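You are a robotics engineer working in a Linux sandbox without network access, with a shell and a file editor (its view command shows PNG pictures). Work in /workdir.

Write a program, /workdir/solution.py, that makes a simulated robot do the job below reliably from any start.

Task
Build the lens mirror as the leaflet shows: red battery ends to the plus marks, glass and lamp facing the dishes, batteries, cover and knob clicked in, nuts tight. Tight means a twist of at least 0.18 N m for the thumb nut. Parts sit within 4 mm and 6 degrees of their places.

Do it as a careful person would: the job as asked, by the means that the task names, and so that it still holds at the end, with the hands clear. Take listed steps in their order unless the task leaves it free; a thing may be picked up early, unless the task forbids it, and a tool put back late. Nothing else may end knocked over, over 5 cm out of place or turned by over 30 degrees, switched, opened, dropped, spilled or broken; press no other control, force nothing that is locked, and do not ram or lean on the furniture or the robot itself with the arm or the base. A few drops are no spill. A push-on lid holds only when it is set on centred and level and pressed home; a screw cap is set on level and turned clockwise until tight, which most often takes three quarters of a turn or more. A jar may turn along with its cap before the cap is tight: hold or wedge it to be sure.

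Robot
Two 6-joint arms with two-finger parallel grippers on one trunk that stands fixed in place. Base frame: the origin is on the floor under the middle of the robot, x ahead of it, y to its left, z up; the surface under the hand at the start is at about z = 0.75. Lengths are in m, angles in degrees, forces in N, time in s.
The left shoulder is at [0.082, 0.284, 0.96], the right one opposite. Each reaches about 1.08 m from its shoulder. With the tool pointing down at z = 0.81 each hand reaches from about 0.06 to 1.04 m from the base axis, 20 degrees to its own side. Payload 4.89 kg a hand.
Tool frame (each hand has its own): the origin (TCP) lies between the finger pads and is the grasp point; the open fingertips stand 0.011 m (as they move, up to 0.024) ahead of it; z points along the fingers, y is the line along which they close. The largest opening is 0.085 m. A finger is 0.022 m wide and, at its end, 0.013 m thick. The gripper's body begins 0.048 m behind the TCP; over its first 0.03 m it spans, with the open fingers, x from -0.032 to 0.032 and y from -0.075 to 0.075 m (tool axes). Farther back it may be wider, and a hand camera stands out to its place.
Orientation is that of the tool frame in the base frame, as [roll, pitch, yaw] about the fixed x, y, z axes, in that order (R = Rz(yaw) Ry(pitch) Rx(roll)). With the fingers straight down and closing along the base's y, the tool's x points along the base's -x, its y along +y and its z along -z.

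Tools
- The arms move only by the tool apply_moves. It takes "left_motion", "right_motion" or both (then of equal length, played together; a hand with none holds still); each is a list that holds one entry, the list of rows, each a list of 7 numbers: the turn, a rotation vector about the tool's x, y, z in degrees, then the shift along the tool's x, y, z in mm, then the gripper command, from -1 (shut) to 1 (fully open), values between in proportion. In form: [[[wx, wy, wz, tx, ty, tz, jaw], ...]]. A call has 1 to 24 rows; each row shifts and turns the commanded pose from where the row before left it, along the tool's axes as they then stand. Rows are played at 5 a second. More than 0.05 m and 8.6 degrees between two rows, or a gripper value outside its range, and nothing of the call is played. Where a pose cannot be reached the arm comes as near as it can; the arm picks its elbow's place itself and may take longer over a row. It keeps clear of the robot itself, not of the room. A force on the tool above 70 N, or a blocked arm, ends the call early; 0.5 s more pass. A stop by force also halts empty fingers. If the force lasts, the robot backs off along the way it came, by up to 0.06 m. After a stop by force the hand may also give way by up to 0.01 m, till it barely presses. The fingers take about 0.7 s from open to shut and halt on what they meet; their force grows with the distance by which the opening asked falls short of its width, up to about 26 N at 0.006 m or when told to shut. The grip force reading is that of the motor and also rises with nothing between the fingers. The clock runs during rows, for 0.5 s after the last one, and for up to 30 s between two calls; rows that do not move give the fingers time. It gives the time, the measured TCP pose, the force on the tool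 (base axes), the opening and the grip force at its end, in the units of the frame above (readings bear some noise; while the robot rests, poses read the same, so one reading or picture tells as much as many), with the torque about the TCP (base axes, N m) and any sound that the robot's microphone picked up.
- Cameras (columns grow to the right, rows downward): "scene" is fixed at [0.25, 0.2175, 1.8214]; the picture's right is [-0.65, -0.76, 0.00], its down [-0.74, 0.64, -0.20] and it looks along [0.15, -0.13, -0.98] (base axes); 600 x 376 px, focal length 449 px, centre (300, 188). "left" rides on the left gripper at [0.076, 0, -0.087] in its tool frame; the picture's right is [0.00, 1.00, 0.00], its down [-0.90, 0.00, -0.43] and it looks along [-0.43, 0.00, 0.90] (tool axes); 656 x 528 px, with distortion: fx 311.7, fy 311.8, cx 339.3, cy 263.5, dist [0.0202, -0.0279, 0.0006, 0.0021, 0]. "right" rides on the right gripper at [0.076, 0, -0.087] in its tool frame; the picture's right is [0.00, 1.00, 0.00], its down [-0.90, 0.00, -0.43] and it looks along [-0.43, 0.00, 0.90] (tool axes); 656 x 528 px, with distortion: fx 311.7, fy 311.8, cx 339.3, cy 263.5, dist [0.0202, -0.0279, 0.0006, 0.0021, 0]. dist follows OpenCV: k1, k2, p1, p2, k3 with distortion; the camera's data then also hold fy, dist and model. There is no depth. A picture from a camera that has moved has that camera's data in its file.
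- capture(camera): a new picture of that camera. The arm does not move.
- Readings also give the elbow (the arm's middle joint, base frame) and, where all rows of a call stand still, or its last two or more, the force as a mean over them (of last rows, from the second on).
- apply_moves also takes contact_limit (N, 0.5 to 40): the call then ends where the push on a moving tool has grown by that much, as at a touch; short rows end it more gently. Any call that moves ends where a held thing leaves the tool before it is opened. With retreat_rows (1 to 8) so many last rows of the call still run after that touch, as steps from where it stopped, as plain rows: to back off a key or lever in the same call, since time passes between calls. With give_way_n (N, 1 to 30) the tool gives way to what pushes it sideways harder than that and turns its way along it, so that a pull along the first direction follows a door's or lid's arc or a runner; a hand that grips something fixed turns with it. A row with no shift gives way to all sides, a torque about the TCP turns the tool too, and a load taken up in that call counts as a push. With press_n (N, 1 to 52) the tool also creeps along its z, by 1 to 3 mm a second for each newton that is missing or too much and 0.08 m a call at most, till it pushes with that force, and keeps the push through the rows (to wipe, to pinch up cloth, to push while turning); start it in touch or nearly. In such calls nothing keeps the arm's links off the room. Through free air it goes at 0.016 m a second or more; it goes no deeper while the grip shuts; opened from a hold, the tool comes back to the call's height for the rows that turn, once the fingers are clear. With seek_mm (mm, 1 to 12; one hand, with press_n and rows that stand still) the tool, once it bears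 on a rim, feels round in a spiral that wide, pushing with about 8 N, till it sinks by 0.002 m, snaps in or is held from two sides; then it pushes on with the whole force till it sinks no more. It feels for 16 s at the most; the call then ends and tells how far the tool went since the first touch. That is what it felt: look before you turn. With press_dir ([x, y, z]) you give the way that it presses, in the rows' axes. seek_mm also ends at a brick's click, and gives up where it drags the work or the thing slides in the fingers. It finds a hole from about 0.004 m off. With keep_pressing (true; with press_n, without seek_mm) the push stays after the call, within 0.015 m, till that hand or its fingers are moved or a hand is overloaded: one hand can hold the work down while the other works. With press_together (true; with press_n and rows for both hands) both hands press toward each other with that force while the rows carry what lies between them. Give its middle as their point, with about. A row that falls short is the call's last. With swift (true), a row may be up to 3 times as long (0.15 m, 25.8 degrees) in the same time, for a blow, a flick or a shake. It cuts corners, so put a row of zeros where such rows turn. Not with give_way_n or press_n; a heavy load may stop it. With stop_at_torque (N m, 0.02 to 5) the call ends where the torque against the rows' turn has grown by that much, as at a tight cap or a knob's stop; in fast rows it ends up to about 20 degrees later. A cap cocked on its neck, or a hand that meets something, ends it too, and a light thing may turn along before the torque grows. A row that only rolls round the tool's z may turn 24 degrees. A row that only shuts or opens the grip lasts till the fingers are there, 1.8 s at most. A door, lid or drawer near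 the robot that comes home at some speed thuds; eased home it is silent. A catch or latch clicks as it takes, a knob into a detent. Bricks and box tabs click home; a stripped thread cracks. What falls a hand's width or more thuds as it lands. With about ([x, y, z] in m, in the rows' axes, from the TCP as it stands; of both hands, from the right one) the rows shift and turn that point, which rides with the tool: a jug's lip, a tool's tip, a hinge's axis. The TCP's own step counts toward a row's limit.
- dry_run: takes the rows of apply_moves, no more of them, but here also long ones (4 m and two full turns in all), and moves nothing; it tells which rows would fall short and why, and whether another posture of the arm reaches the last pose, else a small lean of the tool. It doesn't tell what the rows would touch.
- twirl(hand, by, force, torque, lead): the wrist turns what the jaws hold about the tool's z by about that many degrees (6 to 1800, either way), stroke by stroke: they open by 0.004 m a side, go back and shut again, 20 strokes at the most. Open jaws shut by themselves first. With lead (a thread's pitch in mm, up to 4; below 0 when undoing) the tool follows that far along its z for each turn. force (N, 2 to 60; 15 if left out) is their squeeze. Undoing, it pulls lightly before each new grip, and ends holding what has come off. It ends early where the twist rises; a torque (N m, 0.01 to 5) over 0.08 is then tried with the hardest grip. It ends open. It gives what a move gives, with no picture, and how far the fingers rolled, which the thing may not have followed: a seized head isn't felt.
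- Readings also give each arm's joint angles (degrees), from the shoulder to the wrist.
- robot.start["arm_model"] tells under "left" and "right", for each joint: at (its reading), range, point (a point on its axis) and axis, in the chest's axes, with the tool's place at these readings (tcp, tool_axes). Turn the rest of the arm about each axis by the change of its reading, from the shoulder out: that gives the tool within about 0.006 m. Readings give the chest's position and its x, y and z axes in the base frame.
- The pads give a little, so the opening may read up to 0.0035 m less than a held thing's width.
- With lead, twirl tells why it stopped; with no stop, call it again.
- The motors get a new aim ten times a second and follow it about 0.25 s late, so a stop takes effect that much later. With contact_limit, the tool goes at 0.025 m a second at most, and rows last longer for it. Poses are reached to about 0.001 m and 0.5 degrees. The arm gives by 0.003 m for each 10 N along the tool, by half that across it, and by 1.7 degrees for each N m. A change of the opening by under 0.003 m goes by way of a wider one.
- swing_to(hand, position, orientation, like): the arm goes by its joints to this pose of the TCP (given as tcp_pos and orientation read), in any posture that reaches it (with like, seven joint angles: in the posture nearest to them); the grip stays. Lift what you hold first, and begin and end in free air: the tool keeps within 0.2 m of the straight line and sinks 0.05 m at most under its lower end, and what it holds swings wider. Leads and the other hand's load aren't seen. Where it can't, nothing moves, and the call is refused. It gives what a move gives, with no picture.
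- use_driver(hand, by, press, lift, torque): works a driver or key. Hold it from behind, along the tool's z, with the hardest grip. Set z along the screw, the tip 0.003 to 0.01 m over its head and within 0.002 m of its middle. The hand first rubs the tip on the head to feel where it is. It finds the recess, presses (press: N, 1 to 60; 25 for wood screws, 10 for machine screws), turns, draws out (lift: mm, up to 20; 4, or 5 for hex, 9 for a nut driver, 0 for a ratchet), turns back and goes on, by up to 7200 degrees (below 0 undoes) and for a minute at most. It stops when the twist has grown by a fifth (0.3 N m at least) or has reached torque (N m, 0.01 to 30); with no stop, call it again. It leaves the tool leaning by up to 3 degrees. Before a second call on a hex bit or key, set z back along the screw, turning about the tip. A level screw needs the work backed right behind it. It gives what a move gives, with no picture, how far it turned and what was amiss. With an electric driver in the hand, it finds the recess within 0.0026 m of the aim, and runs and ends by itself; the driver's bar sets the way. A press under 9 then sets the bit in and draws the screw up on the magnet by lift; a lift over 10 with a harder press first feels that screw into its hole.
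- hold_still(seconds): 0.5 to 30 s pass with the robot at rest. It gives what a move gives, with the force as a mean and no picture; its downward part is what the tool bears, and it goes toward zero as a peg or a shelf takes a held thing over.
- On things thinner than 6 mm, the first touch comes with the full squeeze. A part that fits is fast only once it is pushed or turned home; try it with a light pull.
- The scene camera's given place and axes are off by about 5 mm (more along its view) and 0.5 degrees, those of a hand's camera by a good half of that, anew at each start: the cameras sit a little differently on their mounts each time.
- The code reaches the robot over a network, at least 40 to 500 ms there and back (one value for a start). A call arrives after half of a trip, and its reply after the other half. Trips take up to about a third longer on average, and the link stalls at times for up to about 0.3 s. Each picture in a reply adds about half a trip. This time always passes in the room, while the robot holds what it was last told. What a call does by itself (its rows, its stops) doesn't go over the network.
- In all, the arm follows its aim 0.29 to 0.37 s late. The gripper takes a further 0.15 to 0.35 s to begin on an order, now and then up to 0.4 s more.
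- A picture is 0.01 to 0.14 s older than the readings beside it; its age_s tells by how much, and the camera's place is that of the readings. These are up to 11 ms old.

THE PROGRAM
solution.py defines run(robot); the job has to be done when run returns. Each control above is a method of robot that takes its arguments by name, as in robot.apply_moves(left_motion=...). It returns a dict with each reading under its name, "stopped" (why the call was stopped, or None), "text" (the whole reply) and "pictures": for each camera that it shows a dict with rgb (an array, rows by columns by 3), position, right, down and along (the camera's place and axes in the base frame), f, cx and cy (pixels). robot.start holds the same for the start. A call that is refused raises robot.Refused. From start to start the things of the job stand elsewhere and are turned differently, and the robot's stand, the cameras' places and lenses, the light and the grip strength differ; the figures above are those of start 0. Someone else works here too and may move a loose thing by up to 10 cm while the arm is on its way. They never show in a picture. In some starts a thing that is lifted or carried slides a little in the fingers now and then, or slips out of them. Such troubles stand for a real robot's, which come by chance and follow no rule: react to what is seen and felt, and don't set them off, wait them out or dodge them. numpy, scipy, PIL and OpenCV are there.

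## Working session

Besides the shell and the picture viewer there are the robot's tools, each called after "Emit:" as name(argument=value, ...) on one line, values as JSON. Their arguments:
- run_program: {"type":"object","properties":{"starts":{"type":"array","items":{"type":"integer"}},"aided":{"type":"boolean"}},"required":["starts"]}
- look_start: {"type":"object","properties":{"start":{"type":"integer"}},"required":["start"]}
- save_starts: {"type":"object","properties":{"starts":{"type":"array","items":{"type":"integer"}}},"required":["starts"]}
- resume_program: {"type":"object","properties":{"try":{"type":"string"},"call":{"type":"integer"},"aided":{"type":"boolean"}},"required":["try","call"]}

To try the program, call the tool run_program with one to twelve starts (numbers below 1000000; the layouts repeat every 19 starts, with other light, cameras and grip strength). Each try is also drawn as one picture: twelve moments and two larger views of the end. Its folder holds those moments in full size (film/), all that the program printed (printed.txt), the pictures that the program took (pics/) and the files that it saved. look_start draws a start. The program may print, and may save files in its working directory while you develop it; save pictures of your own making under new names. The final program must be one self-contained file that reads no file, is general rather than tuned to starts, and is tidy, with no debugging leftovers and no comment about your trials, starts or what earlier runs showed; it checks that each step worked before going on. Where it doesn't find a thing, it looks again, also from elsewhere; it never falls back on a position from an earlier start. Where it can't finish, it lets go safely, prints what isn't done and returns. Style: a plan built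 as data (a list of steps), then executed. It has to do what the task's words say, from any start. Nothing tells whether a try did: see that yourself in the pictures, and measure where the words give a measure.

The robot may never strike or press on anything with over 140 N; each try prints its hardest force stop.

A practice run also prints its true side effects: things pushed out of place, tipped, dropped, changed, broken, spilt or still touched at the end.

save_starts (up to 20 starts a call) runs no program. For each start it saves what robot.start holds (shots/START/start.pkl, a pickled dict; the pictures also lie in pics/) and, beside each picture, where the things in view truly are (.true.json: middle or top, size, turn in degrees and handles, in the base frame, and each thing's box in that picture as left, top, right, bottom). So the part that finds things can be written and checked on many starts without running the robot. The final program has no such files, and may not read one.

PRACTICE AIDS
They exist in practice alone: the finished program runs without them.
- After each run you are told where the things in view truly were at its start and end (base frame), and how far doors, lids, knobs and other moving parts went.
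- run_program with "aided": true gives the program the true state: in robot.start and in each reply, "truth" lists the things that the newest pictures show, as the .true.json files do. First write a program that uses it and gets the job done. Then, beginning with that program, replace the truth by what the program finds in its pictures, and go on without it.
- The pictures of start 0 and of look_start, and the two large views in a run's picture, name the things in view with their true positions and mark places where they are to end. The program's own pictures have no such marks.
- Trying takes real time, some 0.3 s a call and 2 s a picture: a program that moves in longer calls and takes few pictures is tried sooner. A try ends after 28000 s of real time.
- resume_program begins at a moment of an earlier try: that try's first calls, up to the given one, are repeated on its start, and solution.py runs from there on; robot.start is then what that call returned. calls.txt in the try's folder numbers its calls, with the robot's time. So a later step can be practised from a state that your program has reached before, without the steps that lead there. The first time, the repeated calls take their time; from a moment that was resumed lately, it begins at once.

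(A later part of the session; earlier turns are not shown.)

```bash
cd /workdir && cat src/c_vision.py src/d_search.py
```

```text
# ---------------------------------------------------------------------------------------------------------------
# Pictures, and fitting a part's model to the edges in them
# ---------------------------------------------------------------------------------------------------------------

# What each tone makes of a colour's shares of red, green and blue, and of its brightness.
TONES = {'warm': (1, 0, -1, 0), 'red': (1, -1, 0, 0), 'teal': (-1, 1, 0, 0), 'green': (-0.5, 1, -0.5, 0),
         'blue': (-0.5, -0.5, 1, 0), 'grey': (-2, 0, 2, -0.4), 'dark': (0, 0, 0, -1.5), 'light': (0, 0, 0, 1.5)}


def camera_pose(picture):
    return with_axes(picture['position'], [picture['right'], picture['down'], picture['along']])


class View:
    """A picture of a hand camera that sits at `mount` on the tool, taken with the fingers a gap apart."""

    def __init__(self, picture, mount, gap):
        self.given, self.mount, self.gap = camera_pose(picture), mount, gap
        self.focal = np.array([picture['f'], picture.get('fy', picture['f'])], float)
        self.centre = np.array([picture['cx'], picture['cy']], float)
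        self.distortion = np.array(picture.get('dist', np.zeros(5)), float)
        self.pixels = np.ascontiguousarray(picture['rgb'], np.uint8)
        sample = self.pixels[::4, ::4].reshape(-1, 3).astype(float)
        brightness = sample.sum(1)
        self.white = np.median(sample[brightness >= np.percentile(brightness, 55)], 0).astype(np.float32) + 1
        self.place(np.eye(4), np.eye(4))

    def place(self, frame, error):
        """Applies a calibration: `frame` takes the arm's base to the foot, `error` corrects the camera's mount."""
        self.pose = frame @ self.given @ error
        self.eye = self.pose[:3, 3]
        self.tool = frame @ self.given @ inverse(self.mount)
        self.fingers = [solid.moved(self.tool) for solid in finger_solids(self.gap)]
        return self

    def plane(self, points):
        """The points on the undistorted picture plane."""
        local = (points - self.eye) @ self.pose[:3, :3]
        return local[..., :2] / np.maximum(local[..., 2:], 1e-3)

    def project(self, points):
        x, y = np.moveaxis(np.clip(self.plane(points), -1.3, 1.3), -1, 0)
        k1, k2, p1, p2, k3 = self.distortion
        square = x * x + y * y
        gain = 1 + square * (k1 + square * (k2 + square * k3))
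        bent = np.stack([x * gain + 2 * p1 * x * y + p2 * (square + 2 * x * x),
                         y * gain + p1 * (square + 2 * y * y) + 2 * p2 * x * y], -1)
        return bent * self.focal + self.centre

    def rays(self, pixels):
        matrix = np.array([[self.focal[0], 0, self.centre[0]], [0, self.focal[1], self.centre[1]], [0, 0, 1]])
        flat = cv2.undistortPoints(np.asarray(pixels, float).reshape(-1, 1, 2), matrix, self.distortion)[:, 0]
        return unit(np.c_[flat, np.ones(len(flat))] @ self.pose[:3, :3].T)

    def frames(self, points):
        """Which points lie well inside the picture, away from the corners where the lens model is poor."""
        pixels = self.project(points)
        inside = ((pixels > 5) & (pixels < np.array(self.pixels.shape[1::-1]) - 6)).all(-1)
        return inside & (np.linalg.norm(self.plane(points), axis=-1) < 0.95)

    def sees(self, points, blockers, margin=1.5 * MM):
        seen = self.frames(points)
        if seen.any():
            low, high = np.minimum(points.min(0), self.eye) - margin, np.maximum(points.max(0), self.eye) + margin
            for solid in itertools.chain(self.fingers, blockers):
                if (solid.low < high).all() and (solid.high > low).all():
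                    ends = points + unit(self.eye - points) * 4 * margin
                    seen &= ~solid.hides(self.eye, ends, margin)
        return seen

    def mask(self, blockers):
        """1 for the pixels that neither the fingers nor the blockers cover."""
        mask = np.ones(self.pixels.shape[:2], np.uint8)
        for solid in itertools.chain(self.fingers, blockers):
            cv2.fillConvexPoly(mask, cv2.convexHull(np.round(self.project(solid.corners)).astype(np.int32)), 0)
        return cv2.erode(mask, np.ones((3, 3), np.uint8))

    def colours(self, pixels):
        """Colours at sub-pixel places (rows by columns by 2), as shares of the picture's bright background."""
        x0, y0 = np.maximum(np.floor(pixels.min((0, 1))).astype(int) - 3, 0)
        x1, y1 = np.ceil(pixels.max((0, 1))).astype(int) + 4
        patch = self.pixels[y0:y1, x0:x1].astype(np.float32) / self.white
        grid = (pixels - (x0, y0)).astype(np.float32)
        return np.maximum(cv2.remap(patch, grid, None, cv2.INTER_CUBIC, borderMode=cv2.BORDER_REPLICATE), 0.0)

    @staticmethod
    def tone(colours, name):
        """How strongly colours have a tone: about 0 on the table and 1 on a part of that tone."""
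        red, green, blue = np.moveaxis(colours, -1, 0)
        total = red + green + blue + 0.15
        on_red, on_green, on_blue, on_light = TONES[name]
        return (on_red * red + on_green * green + on_blue * blue) * 3 / total + on_light * np.log(total / 3)


def model_lines(kind, pose, view):
    """The closed lines of a part in a view, in the part's frame: (points, tone, the solid that they outline)."""
    for solid, tone in kind.body:
        if tone:
            flat = view.plane(carry(pose, solid.corners)).astype(np.float32)
            yield solid.corners[cv2.convexHull(flat, returnPoints=False).ravel()], tone, solid
    for points, tone in kind.marks:
        yield points, tone, None


def line_samples(points, pose, view):
    """Points along a closed line, evenly spread in the view, with the line's outward normals there."""
    closed = np.r_[points, points[:1]]
    pixels = view.project(carry(pose, closed))
    length = np.r_[0, np.cumsum(np.linalg.norm(np.diff(pixels, axis=0), axis=1))]
    stops = np.linspace(0, length[-1], int(np.clip(length[-1] / 2.5, 8, 140)), endpoint=False) + 0.4
    samples, ahead = (np.stack([np.interp(stops + lead, length, column) for column in closed.T], 1) for lead in (0, 0.2))
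    tangent = unit(view.project(carry(pose, ahead)) - view.project(carry(pose, samples)))
    winding = np.sign((pixels[:-1, 0] * pixels[1:, 1] - pixels[1:, 0] * pixels[:-1, 1]).sum())
    return samples, winding * np.c_[tangent[:, 1], -tangent[:, 0]]


def edge_offsets(view, pixels, normals, tone, reach):
    """How far along each normal the picture's edge lies, within a reach in pixels; NaN where there is none."""
    steps = np.arange(-reach - 2.5, reach + 2.6, 0.5)
    colours = view.colours(pixels[:, None] + steps[:, None] * normals[:, None])
    if tone == 'any':
        strength = 1.5 * np.linalg.norm(ndimage.gaussian_filter1d(np.log(colours + 0.1), 1.5, 1, order=1), axis=-1)
    else:
        strength = -ndimage.gaussian_filter1d(View.tone(colours, tone), 1.5, 1, order=1)
    peaks = (strength[:, 5:-5] >= strength[:, 4:-6]) & (strength[:, 5:-5] >= strength[:, 6:-4])
    merit = np.sqrt(np.maximum(strength[:, 5:-5], 0)) * peaks * np.exp(-0.5 * (steps[5:-5] / (1.2 * reach)) ** 2)
    best, rows = merit.argmax(1) + 5, np.arange(len(pixels))
    found = (merit.max(1) > 0) & (strength[rows, best] > 0.022)
    window = colours[rows[:, None], best[:, None] + np.arange(-4, 5)]
    step = window[:, -1] - window[:, 0]
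    slope = np.maximum((np.diff(window, axis=1) * step[:, None]).sum(-1), 0) ** 2 + 1e-12
    fine = (slope * np.arange(-3.5, 4)).sum(1) / slope.sum(1) * 0.5
    return np.where(found, steps[best] + fine, np.nan)


def match_edges(kind, pose, view, blockers, reach):
    """The visible points of a part's lines (in its frame), their normals and the edges' pixels (NaN if none)."""
    eye = carry(inverse(pose), view.eye)
    matches = [(np.zeros((0, 3)), np.zeros((0, 2)), np.zeros((0, 2)))]
    if not view.frames(kind.corners(pose)).any():
        return matches[0]
    for points, tone, outlined in model_lines(kind, pose, view):
        samples, normals = line_samples(points, pose, view)
        seen = view.sees(carry(pose, samples), blockers)
        for solid, _ in kind.body:
            if solid is not outlined:
                seen &= ~solid.hides(eye, samples + unit(eye - samples) * 0.5 * MM, -0.05 * MM)
        if seen.any():
            samples, normals = samples[seen], normals[seen]
            pixels = view.project(carry(pose, samples))
            matches.append((samples, normals, pixels + edge_offsets(view, pixels, normals, tone, reach)[:, None] * normals))
    return tuple(np.vstack(column) for column in zip(*matches))


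@dataclass
class Fit:
    """A fitted pose, with the number of model points in view and of those that lie on an edge, for each view."""
    pose: np.ndarray
    seen: np.ndarray
    matched: np.ndarray

    @property
    def share(self):
        return self.matched.sum() / max(self.seen.sum(), 25)

    @property
    def score(self):
        return 2 * self.matched.sum() - self.seen.sum()


def fit(kind, pose, views, blockers, doubt, reaches=(6, 3, 2, 1.5), pivot=None):
    """Moves a pose until the part's lines lie on the views' edges.

    doubt: how far the pose may be off along (mm) and about (degrees) the axes of the pivot, else of the part.
    """
    scale = np.r_[np.array(doubt[:3]) * MM, np.radians(doubt[3:])] + 1e-9
    pivot = pose if pivot is None else pivot
    local = inverse(pivot) @ pose

    def changed(change):
        return pivot @ at(change[:3], turned(change[3:])) @ local

    def misses(change, matches):
        moved = changed(change)
        return np.concatenate([((view.project(carry(moved, samples)) - edges) * normals).sum(1)
                               for view, (samples, normals, edges) in zip(views, matches)])

    change = np.zeros(6)
    for reach in reaches:
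        matches = [match_edges(kind, changed(change), view, blockers, reach) for view in views]
        base = misses(change, matches)
        found = np.isfinite(base)
        slopes = np.stack([misses(change + nudge, matches) - base for nudge in 1e-5 * np.eye(6)], 1)[found] / 1e-5 * scale
        step = np.zeros(6)
        for softness in np.geomspace(reach, max(0.5, reach / 4), 5):
            weights = 0.5 / (1 + ((base[found] + slopes @ step) / softness) ** 2) ** 2
            step = np.linalg.solve((slopes.T * weights) @ slopes + np.eye(6), -(slopes.T * weights) @ base[found] - change / scale)
        change = change + step * scale
    counts = np.array([len(samples) for samples, _, _ in matches])
    close = np.split(np.abs(misses(change, matches)) < 0.9, np.cumsum(counts)[:-1])
    return Fit(changed(change), counts, np.array([part.sum() for part in close]))


def calibrate(frame, views, blockers):
    """Fits an arm's frame and the error of its camera's mount to the foot in that camera's views."""
    doubt = np.r_[0.02, 0.02, 0.02, 0.2, [4 * MM] * 3, [0.01] * 3]

    def unpack(values):
        return at(values[:3], turned(values[3] * UP)) @ frame, at(values[4:7], turned(values[7:]))

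    def misses(values, matches):
        moved, error = unpack(values)
        rows = []
        for view, (samples, normals, edges) in zip(views, matches):
            back = view.pose @ inverse(moved @ view.given @ error)
            rows.append(((view.project(carry(back, samples)) - edges) * normals).sum(1))
        return np.r_[np.nan_to_num(np.concatenate(rows)), 0.5 * values / doubt]

    values = np.zeros(len(doubt))
    for reach in (9, 5, 3, 2, 1.5):
        matches = [match_edges(FOOT, np.eye(4), view.place(*unpack(values)), blockers, reach) for view in views]
        values = least_squares(misses, values, args=(matches,), loss='cauchy', f_scale=max(0.35, reach / 5),
                               x_scale=doubt, max_nfev=12).x
    return unpack(values)


# ---------------------------------------------------------------------------------------------------------------
# Searching the pictures
# ---------------------------------------------------------------------------------------------------------------

CELL = 2 * MM
GRID = np.stack(np.meshgrid(np.arange(-0.22, 0.34, CELL), np.arange(-0.54, 0.56, CELL), indexing='ij'), -1)
GOOD_SHARE = 0.5


def overhead(views, blockers, height):
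    """The views merged into one picture of the grid from above, at the given heights; gaps are filled from beside."""
    points = np.dstack([GRID, np.broadcast_to(height, GRID.shape[:2])])
    total, weights = np.zeros(points.shape), np.zeros(points.shape[:2])
    for view in views:
        pixels = view.project(points).astype(np.float32)
        seen = view.frames(points) * cv2.remap(view.mask(blockers), pixels, None, cv2.INTER_NEAREST)
        weight = seen * (view.eye[2] - height) ** 4 / ((points - view.eye) ** 2).sum(-1) ** 3
        total += weight[..., None] * cv2.remap(view.pixels, pixels, None, cv2.INTER_LINEAR) / view.white
        weights += weight
    nearest = ndimage.distance_transform_edt(weights == 0, return_distances=False, return_indices=True)
    return (total / (weights[..., None] + 1e-12))[tuple(nearest)].astype(np.float32)


def likely_places(tones, shape, yaws, count):
    """The places where a shape (a picture in grid cells, about its middle) stands out on all its four sides."""
    middle = (len(shape) - 1) / 2
    rim = shape - cv2.erode(shape, np.ones((9, 9)))
    around = cv2.dilate(shape, np.ones((9, 9))) - cv2.dilate(shape, np.ones((3, 3)))
    rows, columns = (np.indices(shape.shape) - middle) / np.ptp(np.argwhere(shape), axis=0)[:, None, None]
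    sides = rows > abs(columns), -rows > abs(columns), columns > abs(rows), -columns > abs(rows)
    kernels = [(rim * side / (rim * side).sum() - around * side / (around * side).sum()) for side in sides]
    responses = []
    for yaw in yaws:
        spin = cv2.getRotationMatrix2D((middle, middle), yaw, 1)
        contrasts = [cv2.filter2D(tones, -1, cv2.warpAffine(kernel, spin, shape.shape)) for kernel in kernels]
        responses.append(np.mean(np.tanh(np.array(contrasts) / 0.3) + 0.2 * np.tanh(contrasts), 0))
    best, turns = np.max(responses, 0), np.argmax(responses, 0)
    peaks = np.argwhere((best == ndimage.maximum_filter(best, 11)) & (best > 0.3))
    return [shift(*GRID[row, column]) @ turn('z', yaws[turns[row, column]])
            for row, column in sorted(peaks, key=lambda peak: -best[tuple(peak)])[:count]]


def footprint(corners):
    """The outline of some corners, seen from above, as a picture in grid cells."""
    half = int(np.linalg.norm(corners[:, :2], axis=1).max() / CELL) + 7
    shape = np.zeros((2 * half + 1, 2 * half + 1), np.float32)
    return cv2.fillConvexPoly(shape, cv2.convexHull(np.round(corners[:, 1::-1] / CELL + half).astype(np.int32)), 1.0)


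def find_foot(views):
    """The pose of the foot, from its blue and its green ring; None if it is not to be seen."""
    picture = overhead(views, [], 0.0)
    ring = footprint(loop(circle(23), 0))
    ring -= cv2.erode(ring, np.ones((5, 5)))
    blues, greens = (likely_places(3 * View.tone(picture, tone), ring, [0], 12) for tone in ('blue', 'teal'))
    fits = []
    for blue, green in itertools.product(blues, greens):
        if abs(distance(blue, green) - 96 * MM) < 10 * MM:
            across = (blue - green)[:3, 3]
            pose = at((blue + green)[:3, 3] / 2, turned(np.arctan2(-across[0], across[1]) * UP)) @ place(42, 0, 0)
            fits.append(fit(FOOT, pose, views, [], (10, 10, 5, 0, 0, 5), (6, 4, 3, 2)))
    best = max(fits, key=lambda found: found.score, default=None)
    return best.pose if best and best.share > 0.3 else None


def best_views(kind, pose, views, blockers, count=5):
    """The views that show most of a part, and show it largest."""
    points = carry(pose, kind.skin[::max(1, len(kind.skin) // 30)])
    merits = [view.sees(points, blockers).mean() / np.linalg.norm(view.eye - points.mean(0)) for view in views]
    return [views[index] for index in np.argsort(merits)[::-1][:count] if merits[index] > 0.3 * max(merits)]


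def tone_at(point, tone, views, blockers):
    """The mean tone of a point in the views that see it."""
    tones = [View.tone(view.colours(view.project(point[None, None])), tone)[0, 0]
             for view in views if view.sees(point[None], blockers, 0.0)[0]]
    return float(np.mean(tones)) if tones else 0.0


def fit_either_way(kind, guesses, views, blockers, doubt):
    """Fits a part that is roughly at one of some poses, or turned round there."""
    views = best_views(kind, guesses[0], views, blockers)
    if not views:
        return None
    rough = max((fit(kind, guess, views, blockers, doubt, (8, 5, 4, 3)) for guess in guesses), key=lambda found: found.share)
    if rough.share < 0.4 * GOOD_SHARE:
        return None
    fits = [fit(kind, kind.upright(rough.pose @ way), views, blockers, doubt, (4, 2.5, 1.5))
            for way in ((np.eye(4), HALF_TURN) if len(kind.twins) == 1 else (np.eye(4),))]

    def merit(found):
        point, tone = kind.tell or (None, None)
        return found.share + (tone_at(carry(found.pose, np.array(point) * MM), tone, views, blockers) if tone else 0)

    return max(fits, key=merit)


def ways_to_lie(kind, spot):
    """The poses in which a part may lie at a spot: level, or tipped over the edge of the board or the foot."""
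    points = carry(spot, kind.skin)
    heights = ground(points)
    tips = [np.eye(4)]
    if np.ptp(heights):
        downhill = unit(((heights.mean() - heights) @ (points - points.mean(0))) * (1, 1, 0))
        slope = np.arctan2(np.ptp(heights), np.ptp(points @ downhill))
        tips += [turned(np.cross(UP, downhill) * min(slope * gain, 0.7)) for gain in (1.3, 2.5)]
    poses = [at(spot[:3, 3], tip @ spot) for tip in tips]
    return [raised(pose, np.percentile(heights - carry(pose, kind.skin)[:, 2], 97)) for pose in poses]


def rests(kind, pose):
    """Whether a part at this pose lies on something, and not in the air or in the table."""
    points = carry(pose, kind.skin)
    heights = points[:, 2] - ground(points)
    return heights.min() < 5 * MM and np.percentile(heights, 20) > -4 * MM


def find_parts(kind, views, blockers, count):
    """The fits of up to `count` parts of a kind, in their racks or wherever they lie."""
    if kind.racks:
        fits = [fit_either_way(kind, [rack], views, blockers, (4, 4, 2, 3, 3, 3)) for rack in kind.racks]
        return [found for found in fits if found and found.share > GOOD_SHARE][:count]
    solid, tone = kind.body[0]
    bottom = kind.corners()[:, 2].min()
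    picture = overhead(views, blockers, ground(GRID) + (solid.low[2] + solid.high[2]) / 2 - bottom)
    yaws = [0] if kind.twins is SPINS else range(0, 180, 6)
    fits = []
    for spot in likely_places(View.tone(picture, tone), footprint(solid.corners), yaws, count + 8):
        others = blockers + [solid for found in fits for solid in kind.solids(found.pose)]
        found = fit_either_way(kind, ways_to_lie(kind, spot), views, others + FOOT.solids(np.eye(4)), (5, 5, 3, 15, 15, 8))
        if found and found.share > GOOD_SHARE and np.count_nonzero(found.matched > 10) > 1 and rests(kind, found.pose):
            if all(distance(found.pose, other.pose) > 10 * MM for other in fits):
                fits.append(found)
    return sorted(fits, key=lambda found: -found.score)[:count]


def print_points(views):
    """Points in space of the fine print and other details that two of the views have in common."""
    features = []
    for view in views:
        marks, looks = cv2.SIFT_create(1200).detectAndCompute(cv2.cvtColor(view.pixels, cv2.COLOR_RGB2GRAY), view.mask([]))
        if len(marks) > 10:
            features.append((view.eye, view.rays([mark.pt for mark in marks]), looks))
    points = [np.zeros((0, 3))]
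    for (eye, rays, looks), (other_eye, other_rays, other_looks) in itertools.combinations(features, 2):
        pairs = [(best.queryIdx, best.trainIdx) for best, second in cv2.BFMatcher().knnMatch(looks, other_looks, 2)
                 if best.distance < 0.85 * second.distance]
        first, second = np.array(pairs, int).reshape(-1, 2).T
        normals = np.cross(rays[first], other_rays[second])
        sines = np.linalg.norm(normals, axis=1) + 1e-9
        lengths = (np.cross(other_eye - eye, other_rays[second]) * normals).sum(1) / sines ** 2
        meet = (np.abs(normals @ (other_eye - eye)) / sines < 2 * MM) & (sines > 0.15) & (lengths > 0.05)
        points.append((eye + lengths[:, None] * rays[first])[meet])
    return np.vstack(points)


def find_leaflets(views):
    """The leaflets that stand behind the board, leaning back, each as a solid."""
    points = print_points(views)
    points = points[(points[:, 0] > 0.12) & (points[:, 2] > TABLE_TOP + 15 * MM) & (points[:, 2] < 0.28)]
    points = np.unique(np.round(points / (2 * MM)), axis=0) * 2 * MM
    leaflets = []
    frames = [turn('z', yaw) @ turn('y', lean) for yaw in range(-60, 61) for lean in range(18, 35, 2)]
    while len(points) >= 15 and len(leaflets) < 3:
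        depths = np.array([frame[:3, 0] for frame in frames]) @ points.T
        bins = np.arange(0, 0.8, 2 * MM)
        votes = ndimage.uniform_filter1d(np.array([np.histogram(row, bins)[0] for row in depths], float), 3) * 3
        best, depth = np.unravel_index(votes.argmax(), votes.shape)
        if votes.max() < 15:
            break
        frame = frames[best] @ shift(bins[depth] + MM)
        local = carry(inverse(frame), points) / MM
        left, right = np.percentile(local[np.abs(local[:, 0]) < 4, 1], [2, 98])
        unseen = max(420 - (right - left), 30)
        low, high = ((z - frame[2, 3]) / frame[2, 2] / MM for z in (TABLE_TOP, 0.245))
        leaflets.append(box(-4, 15, left - unseen, right + unseen, low, high, frame))
        points = points[(np.abs(local[:, 0]) > 12) | (local[:, 1] < left - unseen) | (local[:, 1] > right + unseen)]
    return leaflets
```

```bash
cd /workdir && cat src/e_arm.py src/f_bench.py
```

```text
# ---------------------------------------------------------------------------------------------------------------
# The arms
# ---------------------------------------------------------------------------------------------------------------

MOST_ROWS = 24


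class Trouble(Exception):
    """Something did not go as it should; the step has to be begun anew."""


class Links:
    """An arm's chain of joints, from the robot's own model of it. Poses are in the base frame."""

    def __init__(self, start, side):
        model = start['arm_model'][side]
        self.live = np.ptp(model['range'], axis=1) > 0
        self.rest, self.limits, self.points, self.axes = (np.array(model[key], float)[self.live]
                                                          for key in ('at', 'range', 'point', 'axis'))
        self.limits += (8, -8)
        self.chest = with_axes(start['chest position'], start['chest axes'])
        self.tool = with_axes(model['tcp'], model['tool_axes'])

    def chain(self, joints):
        """The tool's pose, and each joint's point and axis."""
        pose, points, axes = self.chest, [], []
        for point, axis, angle in zip(self.points, self.axes, np.radians(joints - self.rest)):
            points.append(carry(pose, point))
            axes.append(pose[:3, :3] @ axis)
            spin = turned(axis * angle)
            pose = pose @ at(point - spin[:3, :3] @ point, spin)
        return pose @ self.tool, np.array(points), np.array(axes)

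    def solve(self, goal, joints, wraps=True):
        """The joint angles for a pose, near the given ones; None where it is out of reach.

        wraps: whether the last joint may get there the other way round.
        """
        for _ in range(16):
            tool, points, axes = self.chain(joints)
            error = np.r_[(goal - tool)[:3, 3], turn_vector(goal @ inverse(tool))]
            if np.abs(error).max() < 2 * MM:
                if wraps:
                    joints = np.r_[joints[:-1], (joints[-1] + 180) % 360 - 180]
                return joints if ((joints > self.limits[:, 0]) & (joints < self.limits[:, 1])).all() else None
            slopes = np.c_[np.cross(axes, tool[:3, 3] - points), axes]
            step = np.degrees(np.linalg.solve(slopes @ slopes.T + 1e-4 * np.eye(6), slopes @ error))
            joints = joints + step / max(1.0, np.abs(step[:-1]).max() / 25)
        return None

    def forearm(self, joints):
        """Points along the forearm and the wrist."""
        tool, points, _ = self.chain(joints)
        line = np.vstack([points[2:5], carry(tool, np.array([0, 0, -0.24]))])
        return np.vstack([np.linspace(a, b, 5) for a, b in zip(line, line[1:])])


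class Arm:
    """An arm with its hand and camera. Its poses are in the foot's frame, as far as that is known."""

    def __init__(self, robot, side):
        self.robot, self.side = robot, side
        self.outward = 1 if side == 'left' else -1
        self.links = Links(robot.start, side)
        self.frame, self.camera_error = np.eye(4), np.eye(4)
        self.sounds = ''
        self.read(robot.start)
        self.opening = WIDEST
        self.mount = inverse(self.pose) @ camera_pose(robot.start['pictures'][side])

    @property
    def pose(self):
        return self.frame @ self.reading

    def read(self, reply):
        angles = Rotation.from_euler('xyz', reply[f'{self.side}_orientation'], degrees=True)
        self.reading = at(reply[f'{self.side}_tcp_pos'], turned(angles.as_rotvec()))
        self.joints = np.array(reply[f'{self.side}_joint angles'], float)[self.links.live]
        self.gap = reply[f'{self.side}_finger_gap']
        self.sounds += ''.join(line for line in reply['text'].splitlines() if line.startswith('heard'))
        return reply

    def joints_for(self, pose, joints=None):
        """The joint angles for a pose: on the way from the given ones, or else by any way."""
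        return self.links.solve(inverse(self.frame) @ pose, self.joints if joints is None else joints, joints is None)

    def capture(self):
        picture = self.robot.capture(camera=self.side)['pictures'][self.side]
        return View(picture, self.mount, self.gap).place(self.frame, self.camera_error)

    def play(self, poses, **options):
        """Takes the tool through the poses, a row for each. Returns why it was stopped, or None."""
        jaw = float(np.clip(2 * self.opening / WIDEST - 1, -1, 1))
        changes = [inverse(a) @ b for a, b in zip([self.pose] + poses, poses)]
        rows = [[*np.degrees(turn_vector(change)).tolist(), *(change[:3, 3] / MM).tolist(), jaw] for change in changes]
        for first in range(0, len(rows), MOST_ROWS):
            motion = {f'{self.side}_motion': [rows[first:first + MOST_ROWS]]}
            stopped = self.read(self.robot.apply_moves(**motion, **options))['stopped']
            if stopped:
                return stopped
        return None

    def glide(self, *goals, spins=None, rest=0):
        """Goes through free air from goal to goal, easing in and out, and then rests for some rows."""
        poses, start = [], self.pose
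        for goal, spin in zip(goals, spins or itertools.repeat(None)):
            spin = heading(goal @ inverse(start)) if spin is None else spin
            angle = abs(spin) + apart(turn('z', spin) @ start, goal)
            length = max(distance(start, goal) / (45 * MM), angle / 8)
            if length > 0.002:
                count = int(np.ceil(length)) + (2 if length > 0.25 else 0)
                paces = np.minimum(np.minimum(np.arange(count) + 1, count - np.arange(count)), 3)
                poses += sweep(start, goal, np.cumsum(paces) / paces.sum(), spin)
            start = goal
        stopped = self.play(poses + [start] * rest)
        if stopped or distance(self.pose, start) > 12 * MM or apart(self.pose, start) > 4:
            raise Trouble(f'the {self.side} hand fell short of its aim ({stopped or "out of reach"})')

    def settle(self, goal):
        """Goes to a goal close by, and corrects until it stands there well."""
        self.glide(goal, rest=2)
        for _ in range(3):
            if distance(self.pose, goal) < 0.4 * MM and apart(self.pose, goal) < 0.3:
                break
            self.glide(*sweep(self.pose, goal, [0.65]), rest=2)

    def feel(self, goal, force, pace):
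        """Goes straight towards a goal, by `pace` a row, until it touches something. Returns whether it did."""
        count = int(np.ceil(distance(self.pose, goal) / pace)) + 1
        return bool(self.play(sweep(self.pose, goal, np.arange(1, count + 1) / count), contact_limit=force))

    def lower(self, depth, force, pace):
        return self.feel(raised(self.pose, -depth), force, pace)

    def press(self, force, **options):
        """Pushes straight down with a force."""
        self.play([self.pose] * 6, press_n=force, press_dir=(-self.pose[2, :3]).tolist(), **options)

    def set_opening(self, opening):
        if opening != self.opening:
            self.opening = opening
            self.play([self.pose])


# ---------------------------------------------------------------------------------------------------------------
# What stands where, and where the hands have room
# ---------------------------------------------------------------------------------------------------------------

COMFORT = 12 * MM
APPROACH = 45 * MM


@dataclass(eq=False)
class Part:
    kind: Kind
    pose: np.ndarray
    built: bool = False

    def solids(self):
        return self.kind.solids(self.pose)

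    def middle(self):
        corners = self.kind.corners(self.pose)
        return (corners.min(0) + corners.max(0)) / 2


@dataclass
class Grasp:
    """How an arm takes a part: `hold` is the tool's pose in the part's frame, `opening` that on the way down."""
    arm: Arm
    part: Part
    grip: Grip
    hold: np.ndarray
    opening: float

    @property
    def let_go(self):
        """The opening that frees the part."""
        return (self.grip.width + 5) * MM


class Bench:
    """The parts and whatever else is in the way, in the foot's frame."""

    def __init__(self):
        self.parts, self.leaflets, self.failures = [], [], []

    def loose(self, kind):
        return [part for part in self.parts if part.kind is kind and not part.built]

    def blockers(self, but=None):
        """What may hide a part from a camera, the foot aside."""
        others = [solid for part in self.parts if part is not but for solid in part.solids()]
        return BOARD_FITTINGS + self.leaflets + others

    def obstacles(self, but=None):
        """All that a hand has to keep clear of. Beside the parts stand other people's things, which it stays above."""
        sides = []
        for side in (1, -1):
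            edge = max([420] + [side * part.middle()[1] / MM + 55 for part in self.parts])
            sides.append(box(-250, 400, side * edge, side * 900, -40, 100))
        return self.blockers(but) + [TABLE, BOARD, KNOB_SHAFT, *FOOT.solids(np.eye(4)), *sides]

    @staticmethod
    def gaps(arm, tool, joints, opening, obstacles, load=np.zeros((0, 3))):
        """How near the hand, its load (points in the tool frame) and the forearm come to the obstacles."""
        points, radii = hand_balls(round(opening, 3))
        forearm = carry(arm.frame, arm.links.forearm(joints))
        return np.r_[clearances(carry(tool, np.r_[points, load]), np.r_[radii, np.zeros(len(load))], obstacles, COMFORT),
                     clearances(forearm, np.full(len(forearm), LINK_RADIUS), obstacles, COMFORT)]

    def burden(self, arm, tool, opening, obstacles):
        """How cramped or far round a pose is for an arm; infinite if it is out of reach or touches something."""
        joints = arm.joints_for(tool)
        gaps = self.gaps(arm, tool, joints, opening, obstacles) if joints is not None else np.zeros(1)
        if (gaps < 1 * MM).any():
            return np.inf
        failures = sum(side == arm.side and distance(tool, failed) < 0.06 and apart(tool, failed) < 25
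                       for side, failed in self.failures)
        return (4 * (1 - gaps / COMFORT) ** 3).sum() + abs(joints[-1] - arm.joints[-1]) / 400 + 3 * failures

    def best_seat(self, grasp, seats, obstacles, known=None):
        """The least burden of setting a held part into one of some seats, and that seat's index."""
        known = {} if known is None else known
        burdens = []
        for seat in seats:
            tool = seat @ grasp.hold
            key = (np.round(tool, 4) + 0.0).tobytes()
            if key not in known:
                known[key] = self.burden(grasp.arm, tool, grasp.let_go, obstacles)
            burdens.append(known[key])
        return min(burdens), int(np.argmin(burdens))

    def best_grasp(self, arm, part, seats=None):
        """The best way for an arm to take a part and, if seats are given, to set it into one; None if there is none."""
        obstacles, known = self.obstacles(part), {}
        best, least = None, np.inf
        for grip, hold, cost in sorted(holds(part.kind), key=lambda way: way[2]):
            if seats and grip.builds:
                cost += self.best_seat(Grasp(arm, part, grip, hold, 0.0), seats, obstacles, known)[0]
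            elif seats:
                continue
            for spare, narrowness in ((12, 0.0), (6, 1.0)):
                opening = (grip.width + spare) * MM
                total = cost + narrowness
                for height, weight in ((0.0, 1.0), (APPROACH / 2, 0.1), (APPROACH, 0.1)):
                    if total < least:
                        total += weight * self.burden(arm, part.pose @ raised(hold, height), opening, obstacles)
                if total < least:
                    best, least = Grasp(arm, part, grip, hold, opening), total
        return best

    def free_spots(self, part):
        """The poses in which a part can be laid aside: its empty racks, or the roomiest spots on the board."""
        kind = part.kind
        others = self.blockers(part) + FOOT.solids(np.eye(4))
        if kind.racks:
            taken = [other.pose for other in self.parts if other is not part]
            return [rack @ way for rack in kind.racks for way in (np.eye(4), HALF_TURN)
                    if all(distance(rack, pose) > 15 * MM for pose in taken)]
        spots = [raised(place(x, y, 0, yaw), BOARD_TOP - kind.corners()[:, 2].min())
                 for x in range(-80, 81, 20) for y in range(-280, 281, 20) for yaw in (0, 90)]
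        spots = [spot for spot in spots if (ground(kind.corners(spot) + 0.0) == BOARD_TOP).all()]
        room = [clearances(carry(spot, kind.skin), np.zeros(len(kind.skin)), others, 0.06).min(initial=0.06)
                - 0.03 * distance(spot, part.pose) for spot in spots]
        return [spots[index] @ way for index in np.argsort(room)[::-1][:6] for way in (np.eye(4), HALF_TURN)]

    def route(self, arm, goal, grasp=None):
        """The lowest clear way to a goal: up, across and down. Returns its corners, and the spin up to each."""
        start = arm.pose
        obstacles = self.obstacles(grasp and grasp.part)
        load = carry(inverse(grasp.hold), grasp.part.kind.skin) if grasp else np.zeros((0, 3))
        gap = grasp.grip.width * MM if grasp else arm.opening
        hanging = max(-carry(at(0.0, tool), np.r_[load, [[0, 0, tip_reach(gap)]]])[:, 2].min() for tool in (start, goal))
        lowest = max(start[2, 3], goal[2, 3], hanging + (12 if grasp else 35) * MM)
        spin = heading(goal @ inverse(start))
        for height, spin in itertools.product(lowest + np.arange(0, 0.32, 0.02), (spin, spin - np.copysign(360, spin))):
            first, second = (raised(tool, height - tool[2, 3]) for tool in (start, goal))
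            count = int(max(distance(first, second) / (15 * MM), abs(spin) / 8)) + 2
            joints = arm.joints
            for tool in sweep(first, second, np.linspace(0, 1, count), spin):
                joints = arm.joints_for(tool, joints)
                if joints is None or (self.gaps(arm, tool, joints, gap, obstacles, load) < 9 * MM).any():
                    break
            else:
                return (first, second, goal), (0, spin, 0)
        raise Trouble(f'the {arm.side} hand has no clear way')

    def viewpoint(self, arm, points, others, avoid):
        """The best pose from which an arm's camera sees some points past others, from a side not yet used."""
        obstacles = self.obstacles()
        middle = (points.min(0) + points.max(0)) / 2
        near = 0.17 + 0.7 * np.linalg.norm(np.ptp(points, axis=0))
        options = []
        for yaw, pitch, extra in itertools.product(range(0, 360, 30), (0, 20), (0.0, 0.06, 0.12)):
            camera = turn('z', yaw) @ turn('y', pitch) @ POINTING_DOWN @ arm.mount
            camera = at(middle - (near + extra) * camera[:3, 2], camera)
            tool = camera @ inverse(arm.mount)
            hidden = np.any([solid.hides(camera[:3, 3], points) for solid in others], 0).mean()
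            alike = sum(max(0.0, 1 - angle_between(camera[:3, 2], view.pose[:3, 2]) / 35) for view in avoid)
            options.append((5 * hidden + 5 * alike + 8 * extra + pitch / 60, tool))
        best, least = None, np.inf
        for cost, tool in sorted(options, key=lambda option: option[0]):
            if cost < least:
                cost += 5 * self.burden(arm, raised(tool, -10 * MM), WIDEST, obstacles)
            if cost < least:
                best, least = tool, cost
        if best is None:
            raise Trouble(f'the {arm.side} hand has no room to look')
        return best
```

```bash
cd /workdir && cat src/g_build.py
```

```text
# ---------------------------------------------------------------------------------------------------------------
# Building
# ---------------------------------------------------------------------------------------------------------------

KIT = {POST: 2, MIRROR: 1, BAR: 1, BLUE_DISH: 1, GREEN_DISH: 1, BATTERY: 3, KNOB: 1, NUT: 2, COVER: 1}
FOOT_HEIGHT = 0.75 - TABLE_TOP
STUD_TIP = np.array([0, 4, 187]) * MM
NUT_PITCH, NUT_TRAVEL, NUT_TORQUE = 1.0 * MM, 6 * MM, 0.28
TRIES = 5

# Where the left camera stands (mm) and how its hand is turned (yaw, pitch); the right one mirrors it.
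FIRST_LOOKS = [((400, 280, 1230), 0, 12), ((520, 120, 1250), 0, 20), ((380, 100, 1250), 0, 0)]
SURVEY_LOOKS = [((-100, 360, 317), 0, 0), ((170, 360, 317), 0, 25), ((170, 130, 317), 0, 25), ((-100, 130, 317), 0, 0)]
CALIBRATION_LOOKS = [((-120, -44, 215), 20, -5), ((-25, 95, 260), -75, 5), ((75, 65, 260), -140, 5),
                     ((55, -32, 250), -30, 40)]


@dataclass
class Step:
    """A step of the leaflet: a part of a kind goes into its seat, in the foot's frame.

    entry: how high over the seat (mm) the part first meets what guides it.
    push: the force (N) that presses it home; none for a part that only has to be let down.
    clicks: whether it clicks in.
    on_posts: whether its seat goes with the tops of the posts.
    release: how high over the seat (mm) the fingers let go of it.
    """
    name: str
    kind: Kind
    seat: np.ndarray
    method: Callable
    entry: float
    push: float = 0.0
    clicks: bool = False
    on_posts: bool = False
    release: float = 0.0


class Builder:
    def __init__(self, robot):
        self.robot = robot
        self.arms = [Arm(robot, side) for side in ('left', 'right')]
        self.bench = Bench()
        self.grasp = None
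        self.last_seen = {}

    # -- Moving ------------------------------------------------------------------------------------------------

    def travel(self, arm, goal, rest=0):
        """Takes a hand to a goal by a clear way, once the other hand has made room."""
        for other in self.arms:
            if other is not arm:
                self.park(other)
        corners, spins = self.bench.route(arm, goal, self.grasp)
        try:
            arm.glide(*corners, spins=spins, rest=rest)
        except Trouble:
            self.bench.failures.append((arm.side, goal))
            raise

    def park(self, arm):
        goal = arm.frame @ shift(0.42, 0.52 * arm.outward, 1.1) @ POINTING_DOWN
        if distance(arm.pose, goal) > 0.02:
            corners, spins = self.bench.route(arm, goal)
            arm.glide(*corners, spins=spins)

    def arms_for(self, point):
        """Both arms, the one on whose side a point lies first."""
        return sorted(self.arms, key=lambda arm: -arm.outward * point[1])

    # -- Looking -----------------------------------------------------------------------------------------------

    def look_from(self, arm, tool):
        self.travel(arm, tool, rest=0 if arm.opening < WIDEST else 4)
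        arm.set_opening(WIDEST)
        return arm.capture()

    def look_round(self, arm, looks, frame=np.eye(4)):
        """Pictures from those of some camera places that the arm can get to."""
        views = []
        for (x, y, z), yaw, pitch in looks:
            tool = turn('z', arm.outward * yaw) @ turn('y', pitch) @ POINTING_DOWN
            tool = frame @ at(np.array([x, arm.outward * y, z]) * MM, tool @ arm.mount) @ inverse(arm.mount)
            for height in (0.0, 0.04, 0.08):
                if np.isfinite(self.bench.burden(arm, raised(tool, height), WIDEST, self.bench.obstacles())):
                    views.append(self.look_from(arm, raised(tool, height)))
                    break
        return views

    def look_at(self, arm, points, but=(), count=2):
        """Pictures of some points from different sides."""
        others = [solid for part in self.bench.parts if part not in but for solid in part.solids()]
        views = []
        for _ in range(count):
            views.append(self.look_from(arm, self.bench.viewpoint(arm, points, others + self.bench.leaflets + [TABLE], views)))
        return views

    def get_bearings(self):
        """Finds the foot, calibrates both cameras on it, and finds the leaflets and the parts."""
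        base = shift(-0.47, 0, -FOOT_HEIGHT)
        for arm in self.arms:
            arm.frame = base
            arm.glide(raised(arm.pose, max(0.0, 1.12 - arm.reading[2, 3])))
        views = {arm: [] for arm in self.arms}
        for look in FIRST_LOOKS:
            for arm in self.arms[::-1]:
                views[arm] += self.look_round(arm, [look], base)
            foot = find_foot(sum(views.values(), []))
            if foot is not None:
                break
        else:
            raise Trouble('the foot is not to be seen')
        self.bench.parts = [Part(kind, rack) for kind in KIT for rack in kind.racks]
        for arm in self.arms:
            arm.frame = inverse(foot) @ base
        overview = []
        for arm in self.arms:
            views[arm] += self.look_round(arm, SURVEY_LOOKS)
            overview += views[arm]
            views[arm] += self.look_round(arm, CALIBRATION_LOOKS)
            arm.frame, arm.camera_error = calibrate(arm.frame, views[arm], self.bench.blockers())
            for view in views[arm]:
                view.place(arm.frame, arm.camera_error)
        self.bench.parts, self.bench.leaflets = [], find_leaflets(overview) or [LEAFLET_AT_NEAREST]
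        self.take_stock(sum(views.values(), []))

    def take_stock(self, views):
        """Searches pictures for the parts whose places are not known."""
        for kind, count in KIT.items():
            missing = count - sum(part.kind is kind for part in self.bench.parts)
            if missing:
                self.bench.parts += [Part(kind, found.pose) for found in find_parts(kind, views, self.bench.blockers(), missing)]

    def lose_sight(self, part):
        self.bench.parts.remove(part)
        self.last_seen[part.kind] = part.middle()

    def locate(self, kind):
        """A loose part of a kind. If none is known, it is looked for where one last was, and then everywhere."""
        if kind in self.last_seen:
            spot = self.last_seen.pop(kind)
            spot[2] = ground(spot)
            self.take_stock(self.look_at(self.arms_for(spot)[0], spot + np.array([[-1, -1, 0], [0, 0, 0.2], [1, 1, 0]]) * 0.05, count=3))
        if not self.bench.loose(kind):
            self.take_stock([view for arm in self.arms for view in self.look_round(arm, SURVEY_LOOKS + CALIBRATION_LOOKS)])
        if not self.bench.loose(kind):
            raise Trouble(f'no {kind.name} is to be seen')
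        return self.bench.loose(kind)

    def refit(self, part, views, doubt, reaches=(6, 3, 2, 1.5), pivot=None):
        blockers = self.bench.blockers(part) + ([] if part.kind is BATTERY else FOOT.solids(np.eye(4)))
        return fit(part.kind, part.pose, views, blockers, doubt, reaches, pivot)

    # -- Taking and putting down -------------------------------------------------------------------------------

    def choose_grasp(self, step):
        """How to take a part for a step: so that it can be built in, or failing that, laid aside."""
        parts = sorted(self.locate(step.kind), key=lambda part: (apart(part.pose, step.seat) > 90 and bool(part.kind.racks), distance(part.pose, step.seat)))
        for seats in (self.seats(step, step.release), None):
            for part in parts:
                for arm in self.arms_for(part.middle()):
                    grasp = self.bench.best_grasp(arm, part, seats)
                    if grasp:
                        return grasp, bool(seats)
        raise Trouble(f'the fingers have no room at the {step.kind.name}')

    def pick_up(self, grasp):
        arm, part = grasp.arm, grasp.part
        arm.set_opening(grasp.opening)
        self.travel(arm, part.pose @ raised(grasp.hold, APPROACH), rest=4)
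        found = self.refit(part, [arm.capture()], (2, 2, 1, 3, 3, 3))
        if found.share < 0.45 or distance(found.pose, part.pose) > 4 * MM:
            self.lose_sight(part)
            raise Trouble(f'the {part.kind.name} is no longer where it was')
        part.pose = found.pose
        goal = part.pose @ grasp.hold
        arm.settle(part.pose @ raised(grasp.hold, APPROACH - 5 * MM))
        blocked = arm.feel(goal, 6, 4 * MM) and distance(arm.pose, goal) > 3 * MM
        if not blocked:
            arm.settle(goal)
            miss = (inverse(goal) @ arm.pose)[:3, 3]
            grasp.hold = grasp.hold @ shift(miss[0], 0, miss[2])
            arm.set_opening(0.0)
        if blocked or not self.grips(grasp):
            arm.set_opening(grasp.opening)
            arm.feel(raised(arm.pose, APPROACH), 15, 5 * MM)
            self.bench.failures.append((arm.side, goal))
            self.lose_sight(part)
            raise Trouble(f'the fingers did not get hold of the {part.kind.name}')
        self.grasp = grasp
        arm.feel(raised(arm.pose, 30 * MM), 15, 5 * MM)
        self.check_held()

    @staticmethod
    def grips(grasp):
        return -3.5 * MM < grasp.arm.gap - grasp.grip.width * MM < 2.5 * MM

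    def check_held(self):
        if not self.grips(self.grasp):
            raise Trouble(f'the {self.grasp.part.kind.name} slipped from the fingers')

    def measure_hold(self):
        """Takes a picture to see how the part sits in the fingers, and where the foot is."""
        arm, part = self.grasp.arm, self.grasp.part
        view = arm.capture()
        part.pose = view.tool @ inverse(self.grasp.hold)
        pads = view.tool @ shift(z=tip_reach(arm.gap) - 8 * MM)
        found = self.refit(part, [view], (1.5, 0.3, 0.5, 0.4, 1.5, 0.7), (4, 2.5, 1.5), pads)
        slid = self.refit(part, [view], (8, 0.3, 8, 0.4, 12, 0.7), (16, 10, 6, 3, 2, 1.5), pads)
        if slid.score > found.score + 0.25 * found.seen.sum():
            found = slid
        if found.share < 0.35:
            raise Trouble(f'the {part.kind.name} is not to be made out in the fingers')
        part.pose = found.pose
        self.grasp.hold = inverse(part.pose) @ view.tool
        foot = fit(FOOT, np.eye(4), [view], self.bench.blockers(), (0.7, 0.7, 0.1, 0, 0, 0.3), (4, 2.5, 1.5))
        if foot.share > 0.7 and foot.matched.sum() > 80:
            arm.frame = inverse(foot.pose) @ arm.frame

    def hold_over(self, seats, height, release=0.0):
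        """Carries the held part to a height over the best of some seats, lined up with it. Returns that seat."""
        grasp, arm = self.grasp, self.grasp.arm
        seat = None
        for _ in range(4):
            obstacles = self.bench.obstacles(grasp.part)
            if seat is None or not np.isfinite(self.bench.best_seat(grasp, [raised(seat, release)], obstacles)[0]):
                burden, index = self.bench.best_seat(grasp, [raised(seat, release) for seat in seats], obstacles)
                if not np.isfinite(burden):
                    raise Trouble(f'the {grasp.part.kind.name} sits awkwardly in the fingers')
                seat = seats[index]
                self.travel(arm, raised(seat, height + 15 * MM) @ grasp.hold, rest=4)
                self.check_held()
                self.measure_hold()
                continue
            arm.settle(raised(seat, height) @ grasp.hold)
            self.check_held()
            aimed = grasp.hold
            self.measure_hold()
            if distance(inverse(aimed), inverse(grasp.hold)) < 1 * MM:
                arm.settle(raised(seat, height) @ grasp.hold)
                return seat
        raise Trouble(f'the {grasp.part.kind.name} does not keep still in the fingers')

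    def height_over(self, seat):
        return (self.grasp.arm.pose @ inverse(self.grasp.hold) - seat)[2, 3]

    def let_go(self):
        """Opens the fingers and draws them clear of the part. Returns the part."""
        grasp, self.grasp = self.grasp, None
        grasp.part.pose = grasp.arm.pose @ inverse(grasp.hold)
        grasp.arm.set_opening(grasp.let_go)
        top = grasp.part.kind.corners(grasp.part.pose)[:, 2].max()
        grasp.arm.feel(raised(grasp.arm.pose, max(top + 40 * MM - grasp.arm.pose[2, 3], 20 * MM)), 15, 5 * MM)
        return grasp.part

    def lay_aside(self):
        """Sets the held part down where there is room round it, or back into a rack."""
        arm, part = self.grasp.arm, self.grasp.part
        spots = [spot @ twin for spot in self.bench.free_spots(part) for twin in part.kind.twins[::3]]
        depth = (28 if part.kind.racks else 10) * MM
        spot = self.hold_over(spots, depth)
        arm.lower(depth + 3 * MM, 3, 2 * MM)
        if part.kind.racks and self.height_over(spot) > 5 * MM:
            arm.press(8, seek_mm=4)
        self.let_go()
        self.inspect(arm, [part])

    def recover(self):
        """After trouble: notes a part that has fallen, or puts down one that is still held."""
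        if self.grasp and self.grips(self.grasp):
            try:
                self.lay_aside()
            except Trouble as trouble:
                print(f'  {trouble}')
        if self.grasp and self.grips(self.grasp):
            self.grasp.arm.lower(0.25, 3, 3 * MM)
            self.lose_sight(self.let_go())
        if self.grasp:
            grasp, self.grasp = self.grasp, None
            grasp.part.pose = grasp.arm.pose @ inverse(grasp.hold)
            self.lose_sight(grasp.part)

    # -- Building parts in -------------------------------------------------------------------------------------

    def seats(self, step, height=0.0):
        """The poses in which a part is right for a step, or a height (mm) over them."""
        seat = step.seat
        if step.on_posts:
            studs = sorted((carry(post.pose, STUD_TIP) for post in self.built(POST)), key=lambda stud: stud[1])
            middle = studs[int(seat[1, 3] > 0)] if step.kind is NUT else np.mean(studs, 0)
            across = studs[1] - studs[0]
            seat = at((*middle[:2], seat[2, 3]), turned(np.arctan2(-across[0], across[1]) * UP) @ seat)
        return [raised(seat, height * MM) @ twin for twin in step.kind.twins]

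    def built(self, kind):
        return [part for part in self.bench.parts if part.kind is kind and part.built]

    def insert(self, step):
        """Lowers the held part into its seat and presses it home."""
        arm = self.grasp.arm
        hover = (step.entry + 3) * MM
        for _ in range(3):
            seat = self.hold_over(self.seats(step), hover) if _ == 0 else self.line_up_again(seat, hover)
            arm.sounds = ''

            def home():
                return self.height_over(seat) < 2 * MM and (not step.clicks or 'snap' in arm.sounds)

            if not arm.lower(9 * MM, 2.5, 1 * MM) and hover > 7 * MM:
                arm.lower(self.height_over(seat) + 2 * MM, 4, 2 * MM)
            if step.push or self.height_over(seat) < hover - 9 * MM:
                arm.press(step.push or 5)
            if step.push and not home():
                arm.press(step.push, seek_mm=3)
            self.check_held()
            if home():
                return seat
            arm.feel(raised(arm.pose, hover + 2 * MM - self.height_over(seat)), 15, 4 * MM)
        raise Trouble(f'the {step.kind.name} does not go in')

    def line_up_again(self, seat, hover):
        self.grasp.arm.settle(raised(seat, hover + 2 * MM) @ self.grasp.hold)
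        self.measure_hold()
        self.grasp.arm.settle(raised(seat, hover) @ self.grasp.hold)
        return seat

    def push_in(self, step):
        """For a part that its seat holds fast."""
        self.insert(step)
        return self.let_go()

    def stand_in(self, step):
        """For a part that has play in its seat: it is set straight before it is let go."""
        self.insert(step)
        arm, upright = self.grasp.arm, step.seat @ self.grasp.hold
        arm.glide(at((*upright[:2, 3], arm.pose[2, 3]), upright), rest=2)
        return self.let_go()

    def lay_and_press(self, step):
        """For a battery: it is laid on its clips, and pressed in with the shut fingers."""
        arm = self.grasp.arm
        hover = (step.entry + 3) * MM
        self.hold_over(self.seats(step), hover, step.release * MM)
        arm.lower(hover - 4 * MM, 3, 2 * MM)
        arm.sounds = ''
        part = self.let_go()
        part.pose = raised(step.seat, 5 * MM)
        arm.set_opening(0.0)
        tools = [raised(step.seat, 7 * MM + tip_reach(0.0)) @ turn('z', yaw) @ POINTING_DOWN for yaw in (90, -90)]
        tool = min(tools, key=lambda tool: self.bench.burden(arm, raised(tool, 14 * MM), 0.0, self.bench.obstacles()))
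        self.travel(arm, raised(tool, 25 * MM))
        arm.settle(raised(tool, 18 * MM))
        arm.lower(20 * MM, 6, 2 * MM)
        arm.press(step.push)
        if 'snap' not in arm.sounds:
            arm.press(2 * step.push)
        height = (arm.pose - tool)[2, 3]
        arm.feel(raised(arm.pose, 30 * MM), 15, 5 * MM)
        if 'snap' not in arm.sounds and height > 1.5 * MM:
            self.lose_sight(part)
            raise Trouble('the battery did not click in')
        part.pose = step.seat
        return part

    def screw_on(self, step):
        """For a nut: it is set on its stud and turned down until it is tight."""
        arm, grip = self.grasp.arm, self.grasp.grip
        self.insert(dataclasses.replace(step, seat=raised(step.seat, NUT_TRAVEL)))
        grasp, self.grasp = self.grasp, None
        part = grasp.part
        part.pose = at((*self.seats(step)[0][:2, 3], (arm.pose @ inverse(grasp.hold))[2, 3]), np.eye(4))
        arm.set_opening((grip.width + 10) * MM)
        for _ in range(8):
            arm.settle(raised(part.pose, grip.tips * MM + tip_reach(grip.width * MM))
                       @ turn('z', heading(arm.pose @ POINTING_DOWN)) @ POINTING_DOWN)
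            reply = arm.read(self.robot.twirl(hand=arm.side, by=720, lead=NUT_PITCH / MM, torque=NUT_TORQUE))
            part.pose = raised(part.pose, -min(NUT_PITCH * reply['fingers rolled'] / 360, (part.pose - step.seat)[2, 3]))
            arm.opening = arm.gap
            if reply['stopped']:
                break
        arm.feel(raised(arm.pose, 30 * MM), 15, 5 * MM)
        if 'twist' not in (reply['stopped'] or ''):
            raise Trouble('the nut does not get tight')
        return part

    def inspect(self, arm, parts):
        """Looks at parts from two sides and fits them anew. Returns those that are not to be made out."""
        views = self.look_at(arm, np.vstack([carry(part.pose, part.kind.skin[::9]) for part in parts]), parts)
        unclear = []
        for part in parts:
            found = self.refit(part, views, (0.3, 0.3, 2, 2, 2, 2) if part.kind is POST else (2, 2, 2, 2, 2, 2))
            if found.share > 0.4:
                part.pose = found.pose
            else:
                unclear.append(part)
        return unclear

    def carry_out(self, step):
        grasp, builds = self.choose_grasp(step)
        self.pick_up(grasp)
        if not builds:
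            self.lay_aside()
            return False
        part = step.method(self, step)
        posts = self.built(POST) if step.kind in (POST, MIRROR, BAR, NUT) else []
        if part in self.inspect(grasp.arm, [part] + posts):
            self.lose_sight(part)
            raise Trouble(f'the {part.kind.name} is not to be seen in its seat')
        if not sits(part, step.seat):
            raise Trouble(f'the {part.kind.name} does not sit right')
        part.built = True
        return True

    def follow(self, plan):
        """Carries out the steps in their order. Returns those that are not done."""
        for index, step in enumerate(plan):
            for _ in range(TRIES):
                try:
                    if self.carry_out(step):
                        print(f'done: {step.name}')
                        break
                except Trouble as trouble:
                    print(f'  {step.name}: {trouble}')
                    self.recover()
            else:
                return plan[index:]
        return []


def sits(part, seat):
    """Whether a part is as near its seat as the job asks."""
    kind = part.kind
    middle = (kind.corners().min(0) + kind.corners().max(0)) / 2
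    axes = [2] if kind.twins is SPINS else [0] if kind.rolls else [0, 2]
    angle = min(max(angle_between(part.pose[:3, axis], (seat @ twin)[:3, axis]) for axis in axes) for twin in kind.twins)
    return np.linalg.norm(carry(part.pose, middle) - carry(seat, middle)) < 4 * MM and angle < 6


PLAN = [
    Step('middle battery', BATTERY, place(35, 0, -12.5), Builder.lay_and_press, 20, push=12, release=18.5),
    Step('left battery', BATTERY, place(35, 22, -12.5), Builder.lay_and_press, 20, push=12, release=18.5),
    Step('right battery', BATTERY, place(35, -22, -12.5), Builder.lay_and_press, 20, push=12, release=18.5),
    Step('battery cover', COVER, place(35, 0, -2), Builder.push_in, 2.5, push=14, clicks=True),
    Step('dimmer knob', KNOB, place(-42, 0, 8.3), Builder.push_in, 9.5, push=14, clicks=True),
    Step('blue dish', BLUE_DISH, place(-42, 48, 2.2), Builder.push_in, 6, push=6),
    Step('green dish', GREEN_DISH, place(-42, -48, 2.2), Builder.push_in, 6, push=6),
    Step('right post', POST, place(-4, -72, -20, 180), Builder.stand_in, 20, push=8),
    Step('left post', POST, place(-4, 72, -20), Builder.stand_in, 20, push=8),
    Step('mirror', MIRROR, place(-4, 0, 75.3), Builder.stand_in, 78, on_posts=True),
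    Step('lamp bar', BAR, place(-4, 0, 149.2), Builder.stand_in, 25, on_posts=True),
    Step('right nut', NUT, place(-4, -76, 163.2), Builder.screw_on, 5, push=5, on_posts=True),
    Step('left nut', NUT, place(-4, 76, 163.2), Builder.screw_on, 5, push=5, on_posts=True),
]


def run(robot):
    builder = Builder(robot)
    left = PLAN
    try:
        builder.get_bearings()
        left = builder.follow(PLAN)
        for arm in builder.arms:
            builder.park(arm)
    except Trouble as trouble:
        print(trouble)
    print('not done: ' + ', '.join(step.name for step in left) if left else 'the lens mirror is built')
```

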